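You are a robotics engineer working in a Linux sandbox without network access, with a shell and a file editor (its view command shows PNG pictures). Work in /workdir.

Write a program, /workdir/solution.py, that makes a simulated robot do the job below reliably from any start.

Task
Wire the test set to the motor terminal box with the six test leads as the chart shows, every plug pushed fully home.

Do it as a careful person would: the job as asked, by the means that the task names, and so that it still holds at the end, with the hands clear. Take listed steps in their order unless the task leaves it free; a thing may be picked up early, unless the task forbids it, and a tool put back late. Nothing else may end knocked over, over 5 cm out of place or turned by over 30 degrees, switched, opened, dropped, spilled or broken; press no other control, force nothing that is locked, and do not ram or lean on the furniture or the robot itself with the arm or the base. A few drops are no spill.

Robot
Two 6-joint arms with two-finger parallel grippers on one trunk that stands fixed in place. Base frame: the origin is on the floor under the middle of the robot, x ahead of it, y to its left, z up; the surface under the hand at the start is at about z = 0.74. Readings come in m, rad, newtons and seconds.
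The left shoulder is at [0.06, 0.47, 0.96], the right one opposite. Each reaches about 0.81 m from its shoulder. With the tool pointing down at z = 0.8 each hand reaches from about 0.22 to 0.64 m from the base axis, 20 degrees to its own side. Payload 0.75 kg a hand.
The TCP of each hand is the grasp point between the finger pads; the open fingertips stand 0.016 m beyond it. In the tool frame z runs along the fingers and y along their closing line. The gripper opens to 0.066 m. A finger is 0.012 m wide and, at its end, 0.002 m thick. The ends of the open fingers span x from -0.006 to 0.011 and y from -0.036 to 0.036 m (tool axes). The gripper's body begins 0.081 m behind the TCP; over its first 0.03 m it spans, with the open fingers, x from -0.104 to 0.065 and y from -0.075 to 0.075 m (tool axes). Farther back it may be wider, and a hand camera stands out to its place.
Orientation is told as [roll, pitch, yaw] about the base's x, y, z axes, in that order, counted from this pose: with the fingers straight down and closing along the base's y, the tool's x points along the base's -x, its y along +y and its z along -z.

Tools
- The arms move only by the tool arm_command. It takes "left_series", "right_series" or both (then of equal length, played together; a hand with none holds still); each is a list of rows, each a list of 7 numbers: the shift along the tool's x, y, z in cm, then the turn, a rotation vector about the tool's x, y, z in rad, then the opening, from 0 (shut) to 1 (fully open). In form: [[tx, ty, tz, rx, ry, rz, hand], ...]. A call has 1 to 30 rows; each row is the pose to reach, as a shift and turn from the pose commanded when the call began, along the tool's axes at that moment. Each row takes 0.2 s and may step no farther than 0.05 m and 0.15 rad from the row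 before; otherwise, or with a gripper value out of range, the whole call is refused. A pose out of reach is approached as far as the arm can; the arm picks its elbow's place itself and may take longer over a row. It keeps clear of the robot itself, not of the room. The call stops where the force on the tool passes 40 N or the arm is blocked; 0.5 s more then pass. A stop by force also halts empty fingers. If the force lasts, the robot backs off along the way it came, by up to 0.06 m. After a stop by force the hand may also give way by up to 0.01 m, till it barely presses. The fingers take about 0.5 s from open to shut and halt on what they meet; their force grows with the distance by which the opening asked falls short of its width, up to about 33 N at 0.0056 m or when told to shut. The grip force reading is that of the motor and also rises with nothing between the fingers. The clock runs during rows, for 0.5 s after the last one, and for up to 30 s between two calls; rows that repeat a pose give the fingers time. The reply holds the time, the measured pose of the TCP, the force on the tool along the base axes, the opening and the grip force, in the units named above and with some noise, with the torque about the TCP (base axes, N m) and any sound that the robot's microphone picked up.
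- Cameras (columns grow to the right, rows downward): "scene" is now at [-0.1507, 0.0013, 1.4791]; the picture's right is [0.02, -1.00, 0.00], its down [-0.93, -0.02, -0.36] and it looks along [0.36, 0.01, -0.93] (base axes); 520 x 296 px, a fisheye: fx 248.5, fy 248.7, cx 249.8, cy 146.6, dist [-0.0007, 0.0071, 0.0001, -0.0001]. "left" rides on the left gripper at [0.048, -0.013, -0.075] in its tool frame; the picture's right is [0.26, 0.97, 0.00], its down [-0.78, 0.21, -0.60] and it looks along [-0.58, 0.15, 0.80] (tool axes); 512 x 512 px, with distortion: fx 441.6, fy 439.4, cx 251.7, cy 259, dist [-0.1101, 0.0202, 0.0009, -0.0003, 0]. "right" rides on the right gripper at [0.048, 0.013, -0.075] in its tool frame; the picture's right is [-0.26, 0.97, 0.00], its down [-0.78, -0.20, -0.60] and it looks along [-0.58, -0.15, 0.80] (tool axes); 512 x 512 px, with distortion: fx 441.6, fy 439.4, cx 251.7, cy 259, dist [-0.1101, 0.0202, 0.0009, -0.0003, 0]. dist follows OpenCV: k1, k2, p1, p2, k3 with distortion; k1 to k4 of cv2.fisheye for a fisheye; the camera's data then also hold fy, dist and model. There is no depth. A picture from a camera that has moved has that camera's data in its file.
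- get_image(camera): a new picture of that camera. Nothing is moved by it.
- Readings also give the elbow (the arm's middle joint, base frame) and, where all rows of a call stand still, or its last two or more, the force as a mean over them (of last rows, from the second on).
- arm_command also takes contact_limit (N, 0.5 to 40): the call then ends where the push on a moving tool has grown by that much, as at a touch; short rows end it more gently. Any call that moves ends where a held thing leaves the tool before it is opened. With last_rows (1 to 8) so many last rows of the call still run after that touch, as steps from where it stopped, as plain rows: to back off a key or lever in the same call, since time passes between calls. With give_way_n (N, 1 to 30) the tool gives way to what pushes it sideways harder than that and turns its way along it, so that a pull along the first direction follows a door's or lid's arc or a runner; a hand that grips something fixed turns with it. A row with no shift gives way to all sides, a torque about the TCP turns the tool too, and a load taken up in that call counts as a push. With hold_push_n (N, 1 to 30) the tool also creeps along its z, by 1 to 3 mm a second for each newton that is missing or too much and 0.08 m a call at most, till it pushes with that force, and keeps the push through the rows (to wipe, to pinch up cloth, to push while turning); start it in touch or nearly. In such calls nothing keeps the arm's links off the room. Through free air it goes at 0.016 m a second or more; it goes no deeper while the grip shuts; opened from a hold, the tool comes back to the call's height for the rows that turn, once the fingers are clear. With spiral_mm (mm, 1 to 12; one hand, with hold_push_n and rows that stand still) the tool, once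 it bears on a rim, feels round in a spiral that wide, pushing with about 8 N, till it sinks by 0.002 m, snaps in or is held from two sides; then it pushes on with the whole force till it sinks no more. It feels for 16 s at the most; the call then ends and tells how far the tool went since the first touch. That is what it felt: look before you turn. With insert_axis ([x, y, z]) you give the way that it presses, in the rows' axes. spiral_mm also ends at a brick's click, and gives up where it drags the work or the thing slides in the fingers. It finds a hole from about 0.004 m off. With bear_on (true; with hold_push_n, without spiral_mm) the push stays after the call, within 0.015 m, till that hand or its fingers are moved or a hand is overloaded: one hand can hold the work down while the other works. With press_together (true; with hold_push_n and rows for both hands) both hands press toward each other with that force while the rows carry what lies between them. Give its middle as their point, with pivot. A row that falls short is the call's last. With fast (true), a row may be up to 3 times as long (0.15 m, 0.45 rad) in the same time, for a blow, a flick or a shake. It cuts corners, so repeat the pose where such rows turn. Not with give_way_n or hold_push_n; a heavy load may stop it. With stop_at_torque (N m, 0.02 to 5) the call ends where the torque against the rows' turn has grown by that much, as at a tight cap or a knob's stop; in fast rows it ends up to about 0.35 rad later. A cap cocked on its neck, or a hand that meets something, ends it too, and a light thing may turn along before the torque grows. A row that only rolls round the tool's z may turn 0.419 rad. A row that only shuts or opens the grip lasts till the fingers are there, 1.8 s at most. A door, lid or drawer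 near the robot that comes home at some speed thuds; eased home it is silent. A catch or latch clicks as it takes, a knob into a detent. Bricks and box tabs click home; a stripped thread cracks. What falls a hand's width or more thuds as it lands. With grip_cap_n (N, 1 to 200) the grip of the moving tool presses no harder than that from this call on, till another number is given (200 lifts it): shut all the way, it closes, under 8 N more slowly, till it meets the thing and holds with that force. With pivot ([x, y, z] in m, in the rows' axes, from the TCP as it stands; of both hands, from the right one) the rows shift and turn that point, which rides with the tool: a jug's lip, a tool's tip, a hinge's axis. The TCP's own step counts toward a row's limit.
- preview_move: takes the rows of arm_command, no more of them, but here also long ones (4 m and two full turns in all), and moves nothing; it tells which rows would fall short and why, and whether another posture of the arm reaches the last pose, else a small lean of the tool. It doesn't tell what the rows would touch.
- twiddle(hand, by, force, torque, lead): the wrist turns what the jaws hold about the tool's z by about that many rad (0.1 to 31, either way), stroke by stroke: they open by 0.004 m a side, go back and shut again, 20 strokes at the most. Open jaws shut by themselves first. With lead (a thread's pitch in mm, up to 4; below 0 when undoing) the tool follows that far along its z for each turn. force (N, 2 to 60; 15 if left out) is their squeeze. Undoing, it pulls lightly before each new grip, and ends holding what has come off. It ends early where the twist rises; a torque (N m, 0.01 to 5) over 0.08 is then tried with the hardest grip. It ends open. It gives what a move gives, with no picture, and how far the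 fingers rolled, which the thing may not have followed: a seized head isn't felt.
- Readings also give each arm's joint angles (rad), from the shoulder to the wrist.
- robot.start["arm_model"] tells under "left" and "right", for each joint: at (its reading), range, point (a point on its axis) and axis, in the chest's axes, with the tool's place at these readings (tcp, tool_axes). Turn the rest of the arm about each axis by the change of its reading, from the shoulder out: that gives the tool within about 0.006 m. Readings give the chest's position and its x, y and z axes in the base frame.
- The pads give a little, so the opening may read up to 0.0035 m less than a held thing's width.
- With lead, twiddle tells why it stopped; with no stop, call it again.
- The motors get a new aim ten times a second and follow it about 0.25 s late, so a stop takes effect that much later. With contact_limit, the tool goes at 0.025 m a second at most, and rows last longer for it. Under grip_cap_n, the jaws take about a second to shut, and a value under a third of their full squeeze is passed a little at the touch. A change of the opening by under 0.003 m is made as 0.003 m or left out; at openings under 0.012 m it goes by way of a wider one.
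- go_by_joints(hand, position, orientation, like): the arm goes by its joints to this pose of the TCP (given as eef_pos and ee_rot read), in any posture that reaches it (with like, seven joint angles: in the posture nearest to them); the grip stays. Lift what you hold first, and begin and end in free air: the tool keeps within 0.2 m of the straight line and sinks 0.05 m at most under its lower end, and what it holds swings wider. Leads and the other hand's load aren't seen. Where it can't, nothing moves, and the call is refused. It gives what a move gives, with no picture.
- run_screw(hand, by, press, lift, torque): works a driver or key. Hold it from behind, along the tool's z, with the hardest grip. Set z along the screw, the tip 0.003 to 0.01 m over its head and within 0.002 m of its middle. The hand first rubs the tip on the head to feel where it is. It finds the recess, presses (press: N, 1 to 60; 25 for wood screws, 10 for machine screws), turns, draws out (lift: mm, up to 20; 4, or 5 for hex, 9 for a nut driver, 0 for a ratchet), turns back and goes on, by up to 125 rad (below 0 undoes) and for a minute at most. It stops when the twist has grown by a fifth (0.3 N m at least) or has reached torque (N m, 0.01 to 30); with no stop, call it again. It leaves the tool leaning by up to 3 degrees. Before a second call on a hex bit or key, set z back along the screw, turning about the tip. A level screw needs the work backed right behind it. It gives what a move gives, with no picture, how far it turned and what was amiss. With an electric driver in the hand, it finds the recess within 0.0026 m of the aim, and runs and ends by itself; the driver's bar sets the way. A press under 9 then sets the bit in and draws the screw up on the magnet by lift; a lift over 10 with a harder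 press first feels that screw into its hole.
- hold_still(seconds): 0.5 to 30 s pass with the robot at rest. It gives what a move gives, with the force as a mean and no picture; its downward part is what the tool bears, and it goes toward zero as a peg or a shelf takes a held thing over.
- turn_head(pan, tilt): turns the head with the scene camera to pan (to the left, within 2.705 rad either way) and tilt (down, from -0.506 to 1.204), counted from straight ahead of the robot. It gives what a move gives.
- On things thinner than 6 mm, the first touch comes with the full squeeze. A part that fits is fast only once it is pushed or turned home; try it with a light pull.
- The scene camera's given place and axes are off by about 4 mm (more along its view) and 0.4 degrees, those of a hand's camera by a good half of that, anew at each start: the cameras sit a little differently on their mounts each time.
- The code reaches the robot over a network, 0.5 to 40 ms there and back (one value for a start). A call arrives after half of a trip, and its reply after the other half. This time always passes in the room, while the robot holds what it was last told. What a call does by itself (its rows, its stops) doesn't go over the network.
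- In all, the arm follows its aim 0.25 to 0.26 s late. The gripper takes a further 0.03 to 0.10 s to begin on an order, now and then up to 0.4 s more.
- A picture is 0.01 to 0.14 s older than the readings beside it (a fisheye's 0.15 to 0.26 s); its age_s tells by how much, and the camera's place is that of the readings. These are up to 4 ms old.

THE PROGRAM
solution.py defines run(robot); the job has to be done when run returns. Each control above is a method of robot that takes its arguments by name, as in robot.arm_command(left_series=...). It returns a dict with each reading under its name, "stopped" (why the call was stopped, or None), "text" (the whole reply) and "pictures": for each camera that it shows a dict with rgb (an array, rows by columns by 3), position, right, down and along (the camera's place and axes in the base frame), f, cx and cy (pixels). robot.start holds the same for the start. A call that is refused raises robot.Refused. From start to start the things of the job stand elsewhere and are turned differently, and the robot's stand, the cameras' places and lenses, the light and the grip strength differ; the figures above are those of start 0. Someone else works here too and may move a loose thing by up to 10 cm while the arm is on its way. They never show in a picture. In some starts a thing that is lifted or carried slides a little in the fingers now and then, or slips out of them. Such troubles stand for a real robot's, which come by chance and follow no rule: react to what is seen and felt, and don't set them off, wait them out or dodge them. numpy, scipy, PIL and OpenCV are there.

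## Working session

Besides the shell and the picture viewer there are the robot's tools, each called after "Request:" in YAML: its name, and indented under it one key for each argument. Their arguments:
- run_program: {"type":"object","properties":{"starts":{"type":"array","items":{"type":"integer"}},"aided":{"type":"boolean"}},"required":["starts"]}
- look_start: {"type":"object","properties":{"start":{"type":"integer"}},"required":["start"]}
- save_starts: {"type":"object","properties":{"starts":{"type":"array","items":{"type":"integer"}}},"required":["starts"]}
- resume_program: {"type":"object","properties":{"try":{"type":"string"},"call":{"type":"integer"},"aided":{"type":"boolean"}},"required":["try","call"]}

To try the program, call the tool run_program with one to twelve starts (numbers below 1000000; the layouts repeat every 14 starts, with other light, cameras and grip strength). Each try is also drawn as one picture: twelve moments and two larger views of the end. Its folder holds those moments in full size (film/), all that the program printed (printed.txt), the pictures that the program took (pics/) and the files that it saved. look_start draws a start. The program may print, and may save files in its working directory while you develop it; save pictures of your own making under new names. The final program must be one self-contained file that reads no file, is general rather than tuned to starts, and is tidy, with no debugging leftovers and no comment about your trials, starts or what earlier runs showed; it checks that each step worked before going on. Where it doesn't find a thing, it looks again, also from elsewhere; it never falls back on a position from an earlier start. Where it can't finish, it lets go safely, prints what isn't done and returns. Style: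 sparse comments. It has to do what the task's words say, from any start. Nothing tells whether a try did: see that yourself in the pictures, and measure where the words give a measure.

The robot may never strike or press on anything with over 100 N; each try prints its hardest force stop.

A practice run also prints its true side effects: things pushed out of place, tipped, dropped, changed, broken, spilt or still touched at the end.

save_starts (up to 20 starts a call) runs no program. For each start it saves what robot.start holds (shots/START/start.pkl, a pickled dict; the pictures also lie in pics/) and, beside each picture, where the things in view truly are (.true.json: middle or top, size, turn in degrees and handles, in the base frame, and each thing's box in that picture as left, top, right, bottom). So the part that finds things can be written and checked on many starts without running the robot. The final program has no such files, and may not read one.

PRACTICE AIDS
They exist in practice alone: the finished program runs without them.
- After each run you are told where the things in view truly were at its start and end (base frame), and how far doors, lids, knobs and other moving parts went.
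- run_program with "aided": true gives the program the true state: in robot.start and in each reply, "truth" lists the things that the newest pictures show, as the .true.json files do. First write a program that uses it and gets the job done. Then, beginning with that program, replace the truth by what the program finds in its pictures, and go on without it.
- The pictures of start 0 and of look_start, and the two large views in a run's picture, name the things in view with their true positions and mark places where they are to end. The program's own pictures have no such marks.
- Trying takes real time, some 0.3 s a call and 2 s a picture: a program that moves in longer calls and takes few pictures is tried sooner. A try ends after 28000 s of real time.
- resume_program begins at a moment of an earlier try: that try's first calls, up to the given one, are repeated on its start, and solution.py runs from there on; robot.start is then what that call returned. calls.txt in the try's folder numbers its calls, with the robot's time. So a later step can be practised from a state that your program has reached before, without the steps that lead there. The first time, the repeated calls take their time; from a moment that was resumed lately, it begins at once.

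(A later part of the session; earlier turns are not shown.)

```bash
cd /workdir; ls; wc -l src/*; cat src/g_job.py
```

```text
dev
pics
runs
shots
solution.py
src
start0
   175 src/a_head.py
   104 src/b_fit.py
   174 src/c_panel.py
   102 src/c_read.py
   232 src/d_arm.py
   295 src/e_plug.py
   106 src/f_room.py
   774 src/g_job.py
  1962 total
# ---------------------------------------------------------------- the job

CARRY, ALOFT = TABLE + 0.11, TABLE + 0.135
SHORT = 0.0015
SHOULDER = -BODY_HALF - 0.008
LEANS = (22, 30, 10, 36, 0)


class Job:
    """A socket is (panel, place), both counted from the left. A loose plug is (quality, pose, the view that showed it)."""

    def __init__(self, robot):
        self.robot = robot
        self.arms = [Arm(robot, name) for name in SIDE]
        self.panels = []
        self.board = None
        self.chart = {}
        self.loose = {colour: [] for colour in COLOURS}
        self.misses = dict.fromkeys(COLOURS, 0)
        self.moves = dict.fromkeys(COLOURS, 0)
        self.wired = {}
        self.snapped = set()
        self.busy = None
        self.held = None
        self.colour = None
        self.origin = None

    # ------------------------------------------------------------ getting about

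    @property
    def boxes(self):
        return [panel.pose for panel in self.panels]

    def seat(self, socket, depth=HOME):
        """The pose of a plug whose pin is this deep in a socket."""
        return self.panels[socket[0]].pose @ pose(SOCKETS[socket[1]] + (depth - PIN_END, 0, 0))

    def clearance(self, tool, opening, load=(), but=None):
        """How far the hand keeps from the boxes, their plugs, what stands behind and the robot's beam, and its body from the bench."""
        points = apply(tool, np.vstack([HAND, finger_points(opening), *load]))
        room = [box_distance(self.boxes, points), points[:len(HAND), 2].min() - TABLE - 0.01,
                np.maximum(points[:, 0] - BEAM_FRONT, points[:, 2] - BEAM_TOP).min()]
        plugs = [apply(self.seat(socket), SPINE) for socket in self.wired if socket != but]
        return min(room + [hand_distance(tool, opening, np.vstack(plugs)) - BODY_RADIUS] if plugs else room)

    def usable(self, arm, tool, opening=NARROW, margin=0.004, elbow=0.65, but=None):
        return self.clearance(tool, opening, but=but) > margin and arm.posture(tool, elbow) is not None

    def ascent(self, arm, low, height, opening, load=()):
        """Two stops from a pose up to this height, as far along the fingers as there is room."""
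        full = max(0, height - low[2, 3]) / max(0.6, -low[2, 2])
        least, ways = min(0.01, self.clearance(low, opening, load) - 0.002), []
        for along, back in ((full, 0), (0.04, 0), (0, 0), (0.02, 0.04), (0, 0.06)):
            first = backed(low, min(along, full))
            top = arm.drawn_in(lifted(first, height, min(back, full))) if full else low
            steps = (blend(A, B, share) for A, B in ((low, first), (first, top)) for share in (0.25, 0.5, 0.75, 1))
            fault = 2 * any(self.clearance(T, opening, load) < least for T in steps) + any(arm.posture(T, 0.45) is None for T in (first, top) if not np.allclose(T, low))
            ways.append((fault, [first, top]))
            if not fault:
                break
        return min(ways, key=lambda way: way[0])[1]

    def go(self, arm, *stops, **options):
        """Move; a hand that is held back gives way, so that a cable that it has caught goes slack."""
        try:
            arm.move(*stops, **options)
        except Snag:
            eased = (shifted(arm.tool, arm.force * distance / (np.linalg.norm(arm.force) + 1)) for distance in (0.05, 0.03, 0.015))
            for T in itertools.islice((T for T in eased if T[2, 3] > TABLE + 0.03 and self.usable(arm, T, arm.opening, elbow=0.4)), 1):
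                arm.move(T, step=0.015, learn=False)
            raise

    def rise(self, arm):
        if arm.tool[2, 3] < ALOFT - 0.015:
            self.go(arm, *self.ascent(arm, arm.tool, ALOFT, arm.opening), rest=0, learn=False, wary=True)

    def travel(self, arm, goal, opening=None, low=False):
        """Go up, across over the cables and down to a pose; or else straight and low."""
        if self.busy not in (None, arm):
            self.park(self.busy)
        self.busy = arm
        if opening and opening > arm.opening + 0.01:
            self.rise(arm)
        arm.expect(goal)
        floor, load = (ALOFT, ()) if self.held is None else (TABLE if low else CARRY, [apply(self.held, PIN[-16::4])])
        start, width = arm.tool, opening or arm.opening
        least = min(0.01, *(self.clearance(T, width, load) - 0.003 for T in (start, goal)))
        up, down = (self.ascent(arm, T, floor, width, load) for T in (start, goal))
        for more, back in ((0, 0), (0, 0.03), (0.03, 0.05), (0.06, 0), (0.06, 0.08), (0.12, 0.03), (0.12, 0.12)):
            stops = [*up, *(arm.drawn_in(lifted(way[1], floor + more, back)) for way in (up, down)), *down[::-1], goal]
            stops = [T for T, last in zip(stops, [start] + stops) if not np.allclose(T, last)] or [goal]
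            path = arm.route(stops, 0.02)
            if path and min(self.clearance(arm.forward(q)[0], width, load) for q in path) >= least:
                return self.go(arm, *stops, grip=opening and min(1.0, opening / JAW), wary=self.held is not None)
        raise Setback(f"no clear way to {goal[:3, 3].round(2)}")

    def park(self, arm):
        goal = pose((0.25, 0.40 * arm.side, 1.05), tool_axes(rad(20)))
        if arm.tool[2, 3] < ALOFT + 0.05:
            self.busy = arm
            self.travel(arm, shifted(goal, (0.03, -0.08 * arm.side, -0.07)), JAW)
        arm.move(goal, grip=1)
        if self.busy is arm:
            self.busy = None

    def look(self, arm, first=None, doubt=0.02):
        """A hand picture; where a panel shows, it also tells where the hand truly is."""
        view = arm.look()
        ahead = apply(view.pose, (0, 0, 0.15))
        view.anchor = None
        tries = [(first, doubt)] if first and doubt < 0.02 else []
        tries += [(panel, 0.02 if arm.offsets else 0.06) for panel in sorted(self.panels, key=lambda p: (p is not first, np.linalg.norm(p.pose[:3, 3] - ahead)))]
        for panel, doubt in tries:
            T = panel.track(view, doubt)
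            if T is not None:
                arm.correct(view, panel.pose @ inv(T))
                view.anchor = panel
                break
        return view

    # ------------------------------------------------------------ the boxes and the chart

    def find_boxes(self):
        for arm in self.arms:
            self.park(arm)
        for pan, tilt in ((0, 0.75), (0.15, 0.6), (-0.15, 0.9)):
            self.robot.turn_head(pan=pan, tilt=tilt)
            scene = View(self.robot.get_image(camera="scene")["pictures"]["scene"])
            boxes, self.board = spot_boxes(scene), spot_chart(scene)
            if boxes and self.board is not None:
                self.panels = [Panel(T) for T in boxes]
                return
        raise Setback("the two boxes and the chart were not found")

    def learn_panels(self):
        sightings = []
        for arm, panel in zip(self.arms, self.panels):
            views, yaw = [], yaw_of(panel.pose)
            for distance, lean, aside in ((0.40, 20, 0), (0.45, 15, 0), (0.45, 15, 0.02), (0.45, 15, -0.02), (0.5, 5, 0), (0.48, 10, 0)):
                target = apply(panel.pose, (0, aside + np.clip((inv(panel.pose) @ panel.apparent)[1, 3], -0.06, 0.06), 0.005))
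                arm.move(arm.aimed_at(target, distance, rad(lean), yaw - rad(10) * arm.side, (-0.015, 0, 0.016)))
                views.append(arm.look())
                if panel.learn(views[-1]):
                    break
            else:
                raise Setback("a socket panel could not be made out")
            for distance, lean, aside, swing in ((0.27, 20, -0.09, -15), (0.22, 25, 0.06, -20)):
                target = apply(panel.pose, (0, aside * arm.side, 0))
                arm.move(arm.aimed_at(target, distance, rad(lean), yaw + rad(swing) * arm.side))
                views.append(arm.look())
            mount, quality = fit_mount(views, arm.mount, arm.opening)
            dbg("mount", arm.name, quality, gap(arm.mount, mount) * 1e3)
            if quality > 0.6:
                for view in views:
                    view.pose = view.pose @ inv(arm.mount) @ mount
                    hide_fingers(view, mount, arm.opening)
                arm.mount = mount
            sightings += views[-3:]
            self.park(arm)
        self.place_panels(sightings)

    def place_panels(self, views):
        """Put the panels where the hand cameras' places and their pictures agree best."""
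        rough = np.array([[*p.pose[:2, 3], yaw_of(p.pose)] for p in self.panels])
        seen = [(view, [(k, T) for k, T in enumerate(p.track(view, 0.06) for p in self.panels) if T is not None]) for view in views]
        placed = lambda x: [flat(px, py, TABLE + SOCKET_HEIGHT, yaw) for px, py, yaw in x.reshape(2, 3)]

        def residuals(x):
            poses, parts = placed(x), [((x.reshape(2, 3) - rough) / (0.015, 0.01, 0.03)).ravel()]
            for view, found in seen:
                cameras = [poses[k] @ inv(T) for k, T in found]
                parts += [gap(view.pose, camera)[[0, 1, 5]] / (0.005, 0.005, 0.08) for camera in cameras]
                if len(cameras) == 2:
                    parts.append(gap(*cameras)[[0, 1, 5]] / (0.003, 0.003, 0.012))
            return np.concatenate(parts)

        x = least_squares(residuals, rough.ravel(), loss="soft_l1", x_scale=0.01).x
        dbg("panels", rough.ravel(), x, [[k for k, _ in found] for _, found in seen], residuals(x))
        for panel, T in zip(self.panels, placed(x)):
            panel.pose = T

    def read_chart(self):
        """Match the chart's labels with those over the sockets."""
        shapes, seen = [label_shapes(panel) for panel in self.panels], {}
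        arm = self.arms[int(self.board[1, 3] < 0)]
        for distance, aside, lean in ((0.62, -0.02, 42), (0.55, -0.1, 42), (0.55, 0.09, 42), (0.5, -0.13, 30), (0.5, 0.12, 30)):
            target = apply(self.board, (0, aside, 0))
            self.travel(arm, arm.aimed_at(target, distance, rad(lean), yaw_of(self.board) - rad(15) * arm.side, (-0.022, 0, 0.016)))
            rows = read_rows(self.look(arm), self.board, shapes)
            if rows:
                colours = tuple(rows[0])
                seen[colours] = np.maximum(seen.get(colours, 0), rows[1])
                self.chart = match_sockets(colours, seen[colours])
                dbg("== chart", self.chart)
                if self.chart:
                    return
        raise Setback("the chart could not be read")

    # ------------------------------------------------------------ finding plugs

    def inspect(self, spot, distance, swing=0.0, panel=None):
        """Look down on a place of the bench."""
        target = np.array([*spot[:2], LYING])
        near = self.arms[int(target[1] < (0 if self.busy is None else -0.05 * self.busy.side))]
        for arm, lean, more in itertools.product([near] + self.arms, (0, 10, -10, 20, 30), (0, 0.03, 0.06, 0.1)):
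            tool = arm.aimed_at(target, distance + more, rad(lean), swing - rad(15) * arm.side, (0.004, 0, 0.016))
            if tool[2, 3] > ALOFT - 0.01 and self.usable(arm, tool, JAW, 0.015, 0.55):
                self.travel(arm, tool, JAW)
                return self.look(arm, panel)
        raise Setback(f"no view of {target.round(2)}")

    def open_sockets(self, colour):
        return [socket for socket in self.chart[colour] if socket not in self.wired]

    def plugs(self, colour):
        """The loose plugs of a lead as last seen, the left one first."""
        return sorted((T for _, T, _ in self.loose[colour]), key=lambda T: -T[1, 3])

    def note_plugs(self, view, spot, size, colour):
        """Tells whether all loose plugs of this lead are known now."""
        seated = [view.pixels(self.seat(socket)[:3, 3]) for socket in self.chart[colour] if socket in self.wired]
        fresh = [(quality, T, view) for quality, T in find_plugs(view, self.boxes, spot, size, colour)
                 if all(np.linalg.norm(view.pixels(T[:3, 3]) - uv) > 20 for uv in seated)]
        same = lambda one, other: np.linalg.norm(one[1][:2, 3] - other[1][:2, 3]) < 0.03
        older = [old for old in self.loose[colour] if not any(same(old, new) and new[0] > old[0] for new in fresh)]
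        fresh = [new for new in fresh if not any(same(old, new) for old in older)]
        wanted = len(self.open_sockets(colour))
        self.loose[colour] = sorted(fresh + older, key=lambda plug: -plug[0])[:wanted]
        dbg("plugs", colour, [((T[:2, 3] * 1e3).round().tolist(), round(np.degrees(yaw_of(T))), round(q, 2)) for q, T, _ in self.loose[colour]])
        return len(self.loose[colour]) == wanted

    def sweep(self):
        for y in np.arange(0.525, -0.6, -0.15):
            with contextlib.suppress(Setback):
                view = self.inspect((0.44, y), 0.33)
                for colour in COLOURS:
                    self.note_plugs(view, (0.44, y), 0.4, colour)

    def locate(self, colour):
        """Seek the loose plugs of this lead where they were, and then ever farther off."""
        guesses, last_seen, self.loose[colour] = [T[:2, 3] for T in self.plugs(colour)], self.loose[colour], []
        spots = [np.mean([other for other in guesses if np.linalg.norm(other - guess) < 0.1], 0) for guess in guesses]
        spots = [spot for k, spot in enumerate(spots) if k == 0 or not np.allclose(spot, spots[0])]
        grid = [np.array([x, y]) for k, x in enumerate((0.32, 0.42, 0.52)) for y in np.arange(-0.55 + 0.07 * (k % 2), 0.6, 0.14)]
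        ends = spots + [self.seat(socket)[:2, 3] for socket in self.chart[colour] if socket in self.wired]
        grid.sort(key=lambda spot: min([np.linalg.norm(spot - end) for end in ends], default=0))
        looks = [(spot, distance, swing) for distance, swing in ((0.24, 0), (0.31, 0.45), (0.27, -0.45)) for spot in spots]
        for k, (spot, distance, swing) in enumerate(looks + [(spot, 0.3, 0) for spot in grid]):
            if self.loose[colour] and k >= len(looks) + 8:
                break
            if k < len(looks) and any(np.linalg.norm(T[:2, 3] - spot) < 0.02 for T in self.plugs(colour)):
                continue
            with contextlib.suppress(Setback):
                if self.note_plugs(self.inspect(spot, distance, swing * np.sign(spot[1])), spot, 0.36, colour):
                    break
        if not self.loose[colour]:
            self.loose[colour] = last_seen
            raise Impasse(f"a {colour} plug was not found")

    def uncover(self, colour):
        """Fresh poses of this lead's loose plugs, which are first drawn from under any cable."""
        self.locate(colour)
        for _ in range(2 if self.misses[colour] % 4 < 2 else 0):
            under = [(T, view) for _, T, view in self.loose[colour] if buried(view, colour, T)]
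< truncated lines 282-500 >
...esh=False):
        """See how the plug sits in the fingers; tells the picture."""
        view = self.look(arm, panel, doubt)
        held = fit_held(view, arm.mount, arm.opening, self.colour, self.held, fresh) if arm.opening > 0.008 else None
        if held is None:
            raise Setback(f"the {self.colour} plug is no longer seen in the fingers")
        self.held = held
        return view

    def put_down(self, arm, place, grip, low=False):
        axes = (place @ grip)[:3, :3]
        tool = pose(place[:3, 3] - axes @ self.held[:3, 3], axes)
        self.travel(arm, shifted(tool, (0, 0, 0.025)), low=low)
        self.look(arm)
        tips = np.vstack([finger_corners(side, arm.opening)[:4] for side in (1, -1)])
        sink = apply(tool, np.vstack([tips, apply(self.held, BODY)]))[:, 2].min() - TABLE
        arm.move(shifted(tool, (0, 0, -sink - 0.001)), step=0.008, learn=False)
        self.leave(arm)

    def leave(self, arm):
        self.let_go(arm)
        arm.move(backed(arm.tool, 0.012), step=0.012, rest=0, learn=False)
        arm.move(*self.ascent(arm, arm.tool, TABLE + 0.065, 0.05), grip=0.05 / JAW, step=0.012, rest=0, learn=False)

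    def let_go(self, arm):
        self.loose[self.colour].insert(0, (1.0, level(arm.tool @ self.held), None))
        self.held = None
        arm.set_grip(NARROW)

    def refuges(self, here):
        """Places for a plug after a setback; first one inside the lead that it lay by, whose cable may have caught it."""
        places = [flat(x, here[1, 3], LYING, yaw) for x in (0.35, 0.39, 0.43) for yaw in (0, yaw_of(here))]
        if self.origin is None:
            return places
        for path in self.lead_paths():
            if np.linalg.norm(path[:, :2] - self.origin[:2, 3], axis=1).min() < 0.05:
                inward = np.array([0.46, path[:, 1].mean()]) - self.origin[:2, 3]
                spots = [self.origin[:2, 3] + inward * min(1, far / np.linalg.norm(inward)) for far in (0.05, 0.03, 0.015)]
                places = [flat(*spot, LYING, yaw) for spot in spots for yaw in (yaw_of(self.origin), 0)] + places
                break
        return places + [self.origin]

    def recover(self, colour, setback):
        """After a setback: lay down what is held and get the hand up."""
        dbg("!! setback", setback)
        self.misses[colour] += 1
        arm = self.busy
        if self.held is not None and arm.opening > SHUT:
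            with contextlib.suppress(Setback):
                here = arm.tool @ self.held
                if box_distance(self.boxes, apply(here, PIN)) < 0.03 and here[2, 3] > LYING + 0.02:
                    arm.move(shifted(arm.tool, -0.03 * here[:3, 0]), step=0.012)
                grip = upright(inv(self.held))
                place = next((T for T in self.refuges(here) if self.can_take(arm, T, grip, -0.1)), None)
                if place is not None:
                    self.put_down(arm, place, grip, isinstance(setback, Snag))
        if self.held is not None:
            self.let_go(arm)
        if arm is not None:
            with contextlib.suppress(Setback):
                self.rise(arm)

    # ------------------------------------------------------------ plugging in

    def lined_up(self, arm, socket, depth):
        """The tool pose that has the held plug's pin this deep in a socket."""
        grip = upright(inv(self.held))
        roll = self.socket_roll(arm, socket, grip, False)
        if roll is None:
            raise Setback(f"the {self.colour} plug sits askew in the fingers")
        return self.seat(socket, depth) @ nudge([0, 0, 0, roll, 0, 0]) @ grip

    def pin_tip(self, arm, socket, doubt=0.004):
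        """Where the held pin's tip is, counted from the mouth of a socket; None if the panel is not made out."""
        panel = self.panels[socket[0]]
        view = self.watch(arm, panel, doubt)
        tip = apply(inv(self.seat(socket, PIN_END)) @ view.pose @ inv(arm.mount) @ self.held, (PIN_END, 0, 0))
        dbg("tip", tip * 1e3, arm.force, view.anchor is panel)
        return tip if view.anchor is panel else None

    def enter(self, arm, socket, aside):
        """Steer the pin into its socket by sight, and the last bit by feel; tells whether it is in."""
        def step(place, push=(0, 0, 0), learn=True):
            arm.creep(pose(apply(mouth, place) - axes @ apply(self.held, (PIN_END, 0, 0)), axes), mouth[:3, :3] @ push, learn)
            return self.pin_tip(arm, socket)

        arm.move(self.lined_up(arm, socket, -0.026), step=0.012)
        at = self.pin_tip(arm, socket, 0.01)
        mouth, axes = self.seat(socket, PIN_END), self.lined_up(arm, socket, 0)[:3, :3]
        for depth in (-0.018, -0.011, -0.005, -0.001):
            at = None if at is None else step(aside + (depth, 0, 0))
        for tries in range(8):
            if at is None or at[0] > 0.0035 or np.linalg.norm((aside - at)[1:]) > 0.005:
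                break
            miss = (aside - at) * (0, 1, 1)
            beyond = miss * min(1, 0.0004 * tries / (np.linalg.norm(miss) + 1e-6))
            at = step(aside + beyond + (at[0] + 0.002, 0, 0), 800 * beyond + (1.5 + 0.4 * tries, 0, 0), False)
        return at is not None and at[0] > 0.0035 and np.linalg.norm(at[1:]) < 0.0025

    def plug_in(self, arm, socket):
        arm.snapped = False
        self.travel(arm, shifted(self.lined_up(arm, socket, -0.045), (0, 0, 0.012)))
        for rise in (0.03, 0.06, None):
            if self.pin_tip(arm, socket, 0.02) is not None:
                break
            if rise is None:
                raise Setback("the panel is hidden")
            arm.move(shifted(self.lined_up(arm, socket, -0.045 - rise), (0, 0, rise)), step=0.02)
        for aside in 0.0013 * np.array([(0, 0, 0), (0, 0, 1), (0, 0, -1), (0, 1, 0), (0, -1, 0)]):
            if self.enter(arm, socket, aside):
                self.misses[self.colour] = 0
                return self.seat_fully(arm, socket)
        raise Setback(f"the {self.colour} plug did not find its socket")

    def push_home(self, arm, socket):
        """Push straight, ever harder, till the plug snaps in. The hand keeps its bearing, so that the pin does not jam."""
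        seat, axes = self.seat(socket, 0), arm.tool[:3, :3]
        for force in (7, 13, 18, 22, 25, 28, 31, 34):
            plug = arm.tool @ self.held
            depth = (inv(seat) @ plug)[0, 3]
            if depth < 0.001:
                raise Setback(f"the {self.colour} plug came out of its socket")
            if arm.snapped or depth > HOME + 0.004 or arm.opening < SHUT:
                break
            goal = pose(plug[:3, 3] + seat[:3, 0] * np.clip(HOME - depth, 0, 0.003) - axes @ self.held[:3, 3], axes)
            arm.creep(goal, seat[:3, 0] * force, learn=False)
            self.look(arm, self.panels[socket[0]], 0.004)
            dbg("push", force, (inv(seat) @ arm.tool @ self.held)[0, 3] * 1e3, arm.force)
        arm.creep(arm.tool, learn=False)
        if arm.snapped:
            self.snapped.add(socket)

    def is_home(self, socket, depth):
        return socket in self.snapped and depth is not None and depth > HOME - SHORT

    def comb(self, arm, socket, way):
        """Stroke the panel on both sides of a plug, upward (1) or downward (-1), to free a cable that it pinches."""
        mouth = arm.tool @ inv(upright(inv(self.seat(socket, PIN_END)) @ arm.tool))
        for lean in (35, 30, 25):
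            axes = mouth[:3, :3] @ tool_axes(rad(lean))
            tip = axes @ (finger_corners(1, 0)[2] * (1, 0, 1))
            stroke = [pose(apply(mouth, (x, 0, way * z)) - tip, axes)
                      for x, z in ((-0.014, -0.02), (-0.003, -0.02), (0, -0.016), (0, -0.004), (0, 0.008), (0, 0.02), (0, 0.02), (-0.014, 0.02))]
            if all(arm.posture(T, 0.4) is not None for T in stroke):
                arm.move(*stroke[:2], grip=0.02 / JAW, step=0.008, learn=False)
                for k, T in enumerate(stroke[2:-1]):
                    self.look(arm, self.panels[socket[0]], 0.004)
                    arm.creep(T, mouth[:3, :3] @ (2, 0, way * k), learn=False)
                    dbg("comb", apply(inv(mouth), arm.tool[:3, 3] + tip) * 1e3, arm.force)
                return arm.move(stroke[-1], step=0.008, learn=False)

    def seat_fully(self, arm, socket):
        """Push the held plug home and let go. Without a snap it is taken afresh, unless twice seen to be right in."""
        depths = []
        for way in (0, None) if socket in self.snapped else (0, -1, 1, None):
            self.push_home(arm, socket)
            arm.set_grip(NARROW)
            self.held, self.wired[socket] = None, self.colour
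            depth = seated_depth(self.look(arm, self.panels[socket[0]]), self.colour, self.seat(socket))
            depths.append(depth or 0)
            if sum(seen > HOME - SHORT / 3 for seen in depths) > 1:
                self.snapped.add(socket)
            dbg("== seated", self.colour, socket, socket in self.snapped, depth)
            if depth is None or self.is_home(socket, depth) or way is None:
                break
            grip = next((grip for server, grip in self.seated_grips(socket) if server is arm), None)
            if grip is None:
                break
            if way and depth < HOME - SHORT:
                self.comb(arm, socket, way)
            self.take_seated(arm, socket, grip, depth)
        arm.move(backed(arm.tool, 0.05), step=0.015, rest=0, learn=False)
        if depth is None:
            self.verify(socket)

    def seated_grips(self, socket):
        return [(arm, nudge([0, 0, 0, self.socket_roll(arm, socket, grip), 0, 0]) @ grip) for arm, grip in self.servers(self.wired[socket], socket)]

    def take_seated(self, arm, socket, grip, depth):
        """Take a plug in its socket close behind its body, so that it cannot slide in the fingers when pushed."""
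        tool = self.seat(socket, min(depth, HOME)) @ shifted(grip, (SHOULDER - apply(grip, PAD)[0], 0, 0))
        arm.snapped = False
        for distance in (0.012, 0):
            arm.move(backed(tool, distance), grip=NARROW / JAW, step=0.008)
            self.look(arm, self.panels[socket[0]])
        arm.creep(tool)
        arm.set_grip(0, 3)
        if not SHUT < arm.opening < 0.0155:
            arm.set_grip(NARROW)
            raise Setback(f"the fingers did not close on the seated {self.wired[socket]} plug")
        self.colour, self.held, self.origin = self.wired.pop(socket), inv(arm.tool) @ self.seat(socket, depth), None

    def depth_from_above(self, socket):
        """The deepest that a socket's plug is seen to sit, or None if it isn't seen."""
        panel, depths = self.panels[socket[0]], []
        for swing in (0, 0.4, -0.4):
            view = self.inspect(apply(self.seat(socket), (0.005, 0, 0)), 0.24, swing, panel)
            depth = seated_depth(view, self.wired[socket], self.seat(socket)) if view.anchor is panel else None
            depths += [] if depth is None else [depth]
            if depths and depths[0] > HOME - SHORT / 2:
                break
        dbg("== check", self.wired[socket], socket, np.array(depths) * 1e3)
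        return np.median(depths) if depths else None

    def verify(self, socket):
        """Tells whether this socket's plug is home. If not, it is pushed in again, or noted as loose."""
        colour, panel, depth = self.wired[socket], self.panels[socket[0]], self.depth_from_above(socket)
        if self.is_home(socket, depth):
            return True
        for arm, grip in self.seated_grips(socket)[:1]:
            self.travel(arm, backed(self.seat(socket) @ grip, 0.03), NARROW)
            closer = seated_depth(self.look(arm, panel), colour, self.seat(socket))
            if depth is None and closer is None:
                del self.wired[socket]
                self.snapped.discard(socket)
                self.loose[colour].insert(0, (1.0, level(self.seat(socket, -0.02)), None))
                raise Setback(f"the {colour} plug is not in its socket")
            if depth is None and self.is_home(socket, closer):
                return True
            self.take_seated(arm, socket, grip, depth if closer is None else closer)
            self.seat_fully(arm, socket)
        return False

    def confirm(self, socket):
        colour = self.wired[socket]
        try:
            return self.verify(socket)
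        except Setback as setback:
            self.recover(colour, setback)
            return False

    # ------------------------------------------------------------ the whole

    def hindrance(self, colour):
        """Leads that lie in the middle, and that will cover few others, come first."""
        middle = np.mean([box[1, 3] for box in self.boxes]) / 2
        return 0.04 * len(self.covered(colour)) + abs(np.mean([T[1, 3] for T in self.plugs(colour)] or [1]) - middle)

    def connect(self, colour):
        self.make_way(colour)
        for _ in range(10):
            if self.open_sockets(colour):
                try:
                    self.advance(colour)
                except Setback as setback:
                    self.recover(colour, setback)
                    if isinstance(setback, Impasse):
                        break

    def review(self):
        """Plug in again what has been pulled out, before more leads can cover it."""
        wired = dict(self.wired)
        for k in sorted({socket[0] for socket in wired}):
            with contextlib.suppress(Setback):
                view = self.inspect(apply(self.panels[k].pose, (-0.015, 0, 0)), 0.33, 0, self.panels[k])
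                for socket, colour in wired.items():
                    if socket[0] == k and seated_depth(view, colour, self.seat(socket)) is None:
                        self.confirm(socket)
        for colour in sorted({colour for socket, colour in wired.items() if socket not in self.wired}):
            self.connect(colour)

    def wire(self):
        """Tells the sockets whose plug was seen to be home at the end."""
        self.find_boxes()
        self.learn_panels()
        self.read_chart()
        self.sweep()
        for _ in range(4):
            waiting = [colour for colour in COLOURS if self.open_sockets(colour)]
            while waiting:
                self.review()
                waiting.sort(key=self.hindrance)
                self.connect(waiting.pop(0))
            home = [socket for socket in sorted(self.wired) if self.confirm(socket)]
            dbg("== home", len(home))
            if len(home) == 2 * len(COLOURS):
                break
        return home


def run(robot):
    job = Job(robot)
    try:
        home = job.wire()
        for colour, sockets in job.chart.items():
            if not set(sockets) <= set(home):
                print(f"Not done: the {colour} lead is not fully home at both ends.")
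    except Setback as setback:
        print(f"Not done: {setback}.")
    for arm in job.arms:
        with contextlib.suppress(Setback):
            job.park(arm)
```

```bash
cd /workdir; sed -n 278,505p src/g_job.py
```

```text
                return -rad(roll) * arm.side
        return None

    def can_take(self, arm, plug, grip, spare=0.0):
        tool = level(plug) @ grip
        return self.usable(arm, tool, elbow=0.62 + spare) and self.usable(arm, backed(tool, 0.04), elbow=0.5)

    def grips(self, colour, leans):
        """Leans and places along the body to take a plug by; after a miss, others come first."""
        misses = self.misses[colour]
        places = np.roll([0, -0.007, 0.003], -(misses // 2))
        return [(rad(lean), along) for along in places for lean in np.roll(leans, -2 * misses)]

    def servers(self, colour, socket):
        """Arms and grips that serve a socket; first those that still do if the plug tilts a little."""
        ways = []
        for lean, along in self.grips(colour, (30, 24, 18, 35, 13)):
            for arm in sorted(self.arms, key=lambda arm: -arm.side * self.seat(socket)[1, 3]):
                if self.socket_roll(arm, socket, grip_on_bench(lean, along)) is not None:
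                    tight = any(self.socket_roll(arm, socket, grip_on_bench(lean + tilt, along), False) is None for tilt in (0.08, -0.08))
                    ways.append((tight, arm, grip_on_bench(lean, along)))
        return [way[1:] for way in sorted(ways, key=lambda way: way[0])]

    def ways_to_take(self, plug, places):
        """Arms and grips that take a lying plug at these leans and places along it."""
        grips = (grip_on_bench(lean, along, backwards, rad(roll))
                 for roll in (0, 15, -15, 28, -28) for backwards in (False, True) for lean, along in places)
        return ((arm, grip) for grip in grips for arm in sorted(self.arms, key=lambda arm: -arm.side * plug[1, 3]) if self.can_take(arm, plug, grip))

    def takers(self, colour, plug):
        """A few arms and grips that lift this plug at all: by its body or, where that keeps failing, by its tail."""
        body = self.grips(colour, LEANS)
        tail = [(rad(lean), along) for along in np.roll([-0.025, -0.038, -0.05], -(self.misses[colour] // 4)) for lean in LEANS]
        for places in (tail, body) if self.stuck(colour) else (body, tail):
            ways = list(itertools.islice(self.ways_to_take(plug, places), 8))
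            if ways:
                return ways
        raise Impasse(f"the {colour} plug is out of reach")

    def stuck(self, colour):
        return self.misses[colour] % 4 == 3

    def lead_paths(self, coming=None):
        return [slung(*map(self.seat, self.chart[colour])) for colour in COLOURS if colour == coming or not self.open_sockets(colour)]

    def other_end(self, colour, plug):
        ends = [self.seat(socket) for socket in self.chart[colour] if socket in self.wired] or self.plugs(colour)
        return next((T for T in ends if T is not plug), None)

    def lay_elsewhere(self, colour, plug, goal, servers=(), coming=None):
        """Lay a plug on a free place near the goal, best one from which a server can take it."""
        takers, other, paths = self.takers(colour, plug), self.other_end(colour, plug), self.lead_paths(coming)
        clutter = clutter_map(self.inspect(goal, 0.3), self.boxes, goal, 0.4)
        footprint, places = block((-0.035, 0.035), (-0.02, 0.02), (0, 0)), []
        for x, y, yaw in itertools.product(np.arange(0.33, 0.46, 0.02), goal[1] + np.arange(-0.12, 0.121, 0.015), rad([0, -20, 20, -40, 40, -60, 60, -90, 90])):
            T = flat(x, y, LYING, yaw)
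            cost = 3 * clutter(apply(T, footprint)).mean() + 3 * abs(x - goal[0]) + 4 * abs(y - goal[1]) + 0.3 * yaw ** 2
            cost += sum(cover(T, path) for path in paths) + (np.linalg.norm(T[:2, 3] - plug[:2, 3]) < 0.025)
            if other is not None:
                cost += 12 * max(0, cable_needed(T, other) - CABLE + 0.02) + 0.2 * hairpin(T, other)
                cost += 10 * max(0, 0.04 - (y - other[1, 3]) * np.sign(plug[1, 3] - other[1, 3])) * (len(self.loose[colour]) > 1)
            places.append((cost, T))
        best = (np.inf, None)
        for cost, T in sorted(places, key=lambda place: place[0]):
            if cost > best[0]:
                break
            way = next((way for way in takers if self.can_take(way[0], T, way[1])), None)
            if way:
                rests = [T, T @ flat(0.012, 0.012, 0, 0.35), T @ flat(0.012, -0.012, 0, -0.35)] if servers else []
                cost += sum(0.25 for rest in rests if not any(self.can_take(arm, rest, grip) for arm, grip in servers[:4]))
                best = min(best, (cost, (*way, T)), key=lambda choice: choice[0])
        if best[1] is None:
            raise Setback(f"no place to lay the {colour} plug")
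        arm, grip, place = best[1]
        dbg("== lay", colour, arm.name, plug[:2, 3], round(np.degrees(yaw_of(plug))), "to", place[:2, 3], round(np.degrees(yaw_of(place))), best[0])
        self.pick(arm, colour, plug, grip)
        self.put_down(arm, place, grip)
        self.misses[colour] = 0

    def covered(self, colour):
        """The loose plugs of other leads that this lead would lie over."""
        path = slung(*map(self.seat, self.chart[colour]))
        return [(other, T) for other in COLOURS if other != colour for T in self.plugs(other) if cover(T, path) > 0]

    def make_way(self, colour):
        """Move aside what this lead would cover."""
        for other in [other for other, _ in self.covered(colour)]:
            for _ in range(3):
                try:
                    self.uncover(other)
                    for plug in [T for name, T in self.covered(colour) if name == other][:1]:
                        self.lay_elsewhere(other, plug, (plug[0, 3] - 0.05, plug[1, 3]), coming=colour)
                    break
                except Setback as setback:
                    self.recover(other, setback)
                    if isinstance(setback, Impasse):
                        break

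    def advance(self, colour):
        """Bring one plug of this lead a step further. Its left end stays the left one, so that the cable gets no coil."""
        plugs, sockets = self.uncover(colour), self.open_sockets(colour)
        across = [self.seat(socket)[1, 3] for socket in sockets]
        if len(plugs) == 2:
            faults = [max(0, side * (other[1, 3] - y) + 0.025) + max(0, cable_needed(self.seat(socket), other) - CABLE)
                      + 0.03 * (cover(other, slung(*map(self.seat, sockets))[len(SPINE) * k:][:len(SPINE)]) > 0)
                      for k, (side, other, socket, y) in enumerate(zip((1, -1), plugs[::-1], sockets, across))]
            ready = [k for k in np.argsort(faults) if faults[k] < 0.015 + 0.02 * self.moves[colour] ** 2]
            pairs = [(plugs[k], sockets[k]) for k in ready]
            leader = int(plugs[0][1, 3] + plugs[1][1, 3] > sum(across))
        else:
            pairs = [(plugs[0], min(sockets, key=lambda socket: abs(self.seat(socket)[1, 3] - plugs[0][1, 3])))]
        for plug, socket in pairs:
            for arm, grip in self.servers(colour, socket):
                if not self.stuck(colour) and self.can_take(arm, plug, grip):
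                    dbg("== direct", colour, arm.name, plug[:2, 3], round(np.degrees(yaw_of(plug))), socket)
                    self.pick(arm, colour, plug, grip)
                    return self.plug_in(arm, socket)
        plug, socket = pairs[0] if pairs else (plugs[leader], sockets[leader])
        y = np.clip(self.seat(socket)[1, 3], -0.02, 0.02)
        if not pairs:
            side, other = 1 - 2 * leader, plugs[1 - leader][1, 3]
            y = np.clip(side * max(side * y, side * across[1 - leader] + 0.05), other - 0.3, other + 0.3)
        for other in plugs:
            beside_box = other is not plug and other[0, 3] > 0.5
            if beside_box and not self.misses[colour] and cable_needed(flat(0.35, y, LYING, 0), other) > CABLE - 0.02:
                return self.lay_elsewhere(colour, other, (0.4, other[1, 3]))
        self.lay_elsewhere(colour, plug, (0.35, y), self.servers(colour, socket))
        self.moves[colour] += 1

    # ------------------------------------------------------------ taking and laying down

    def line_up(self, arm, colour, plug, grip):
        """Bring the fingers close over a lying plug, following it if it has moved; tells the pose to take it in."""
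        self.travel(arm, backed(level(plug) @ grip, 0.04), NARROW)
        for look in range(5):
            seen = refit_lying(self.look(arm), self.boxes, colour, plug, 0.65 if look else 0.5)
            if seen is None and not look and not self.misses[colour]:
                raise Setback(f"the {colour} plug is not where it was")
            moved, plug = (0, plug) if seen is None else (np.linalg.norm(seen[:2, 3] - plug[:2, 3]), seen)
            dbg("hover", plug[:3, 3] * 1e3, np.degrees(yaw_of(plug)), moved)
            tool = level(plug) @ grip
            off = (inv(tool) @ arm.tool)[:3, 3]
            if self.clearance(tool, NARROW) < 0 or moved > 0.01 and not self.can_take(arm, plug, grip, -0.1):
                raise Setback(f"the {colour} plug cannot be taken that way")
            if np.linalg.norm(off[:2]) < 0.003 and off[2] > -0.026:
                break
            if moved > 0.025:
                self.travel(arm, backed(tool, 0.04))
            else:
                over = backed(tool, 0.018 if moved < 0.01 else 0.04)
                arm.move(over, step=0.015)
                if arm.distance_from(over) > 0.012:
                    raise Snag(f"the {arm.name} hand met something over the {colour} plug")
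        return tool

    def seize(self, arm, colour, plug, grip):
        """Close the fingers on a lying plug. After a miss they come down a little aside, to get past a cable that lies close."""
        aside = (0, 0.0035, -0.0035, 0)[self.misses[colour] % 4]
        tool = self.line_up(arm, colour, plug, pose((0, aside, 0)) @ grip)
        for sink in (0.002, 0.0055, 0.009):
            height = arm.tool[2, 3]
            arm.move(shifted(tool, (0, 0, -sink)), step=0.008, learn=False)
            dbg("landed", gap(tool, arm.tool)[:3] * 1e3)
            if arm.tool[2, 3] > min(height - 0.0015, tool[2, 3] - sink + 0.003):
                break
        if arm.tool[2, 3] > tool[2, 3] + 0.007:
            raise Setback(f"the fingers did not get down beside the {colour} plug")
        arm.creep(arm.tool, learn=False)
        arm.set_grip(0, 3)
        if not (SHUT if by_tail(grip) else 0.009) < arm.opening < 0.0142:
            arm.set_grip(NARROW)
            raise Setback(f"the fingers did not close on the {colour} plug alone")
        self.colour, self.held, self.origin = colour, inv(upright(grip)), level(tool @ inv(grip))
        self.loose[colour] = [known for known in self.loose[colour] if known[1] is not plug]
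        return tool

    def pick(self, arm, colour, plug, grip):
        """Lift a plug, first drawing its pin from under any cable."""
        tool = self.seize(arm, colour, plug, grip)
        low = backed(tool, 0.008)
        drawn = shifted(low, -0.025 * self.origin[:3, 0])
        if by_tail(grip) or not self.usable(arm, drawn, arm.opening, min(0.01, self.clearance(low, arm.opening) - 0.002), 0.55):
            drawn = low
        self.go(arm, low, drawn, backed(drawn, 0.007), self.ascent(arm, drawn, tool[2, 3] + 0.045, arm.opening)[1], step=0.012, wary=True)
        if not by_tail(grip) and fouled(self.watch(arm, fresh=True), arm.mount, colour, self.held):
            raise Snag(f"another cable came up with the {colour} plug")

    def pull_free(self, colour, plug, view):
        """Draw a plug by its tail, low over the bench, from under a cable; tells whether there was a way."""
        def cables(first, last, aside):
            return round(40 * cable_share(view, [colour], plug, (first, last), aside))

        places = sorted((-0.026, -0.034, -0.042, -0.05), key=lambda along: cables(along - 0.01, along + 0.008, 0.014))
        far = min((0.04, 0.05, 0.03, 0.06), key=lambda far: cables(-0.02 - far, 0.02 - far, 0.006))
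        for along in places[self.misses[colour] % 2:]:
            for arm, grip in self.ways_to_take(plug, [(rad(lean), along) for lean in LEANS]):
                if self.can_take(arm, plug @ pose((-far, 0, 0)), grip):
                    dbg("== pull", colour, arm.name, plug[:2, 3], round(np.degrees(yaw_of(plug))), along, far)
                    tool = self.seize(arm, colour, plug, grip)
                    drawn = shifted(tool, -far * self.origin[:3, 0])
                    arm.move(backed(tool, 0.008), backed(drawn, 0.008), drawn, step=0.012, learn=False)
                    self.leave(arm)
                    return True
        return False

    def watch(self, arm, panel=None, doubt=0.02, fresh=False):
        """See how the plug sits in the fingers; tells the picture."""
        view = self.look(arm, panel, doubt)
        held = fit_held(view, arm.mount, arm.opening, self.colour, self.held, fresh) if arm.opening > 0.008 else None
        if held is None:
            raise Setback(f"the {self.colour} plug is no longer seen in the fingers")
        self.held = held
        return view

    def put_down(self, arm, place, grip, low=False):
        axes = (place @ grip)[:3, :3]
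        tool = pose(place[:3, 3] - axes @ self.held[:3, 3], axes)
        self.travel(arm, shifted(tool, (0, 0, 0.025)), low=low)
        self.look(arm)
        tips = np.vstack([finger_corners(side, arm.opening)[:4] for side in (1, -1)])
        sink = apply(tool, np.vstack([tips, apply(self.held, BODY)]))[:, 2].min() - TABLE
        arm.move(shifted(tool, (0, 0, -sink - 0.001)), step=0.008, learn=False)
        self.leave(arm)

    def leave(self, arm):
        self.let_go(arm)
        arm.move(backed(arm.tool, 0.012), step=0.012, rest=0, learn=False)
        arm.move(*self.ascent(arm, arm.tool, TABLE + 0.065, 0.05), grip=0.05 / JAW, step=0.012, rest=0, learn=False)
```

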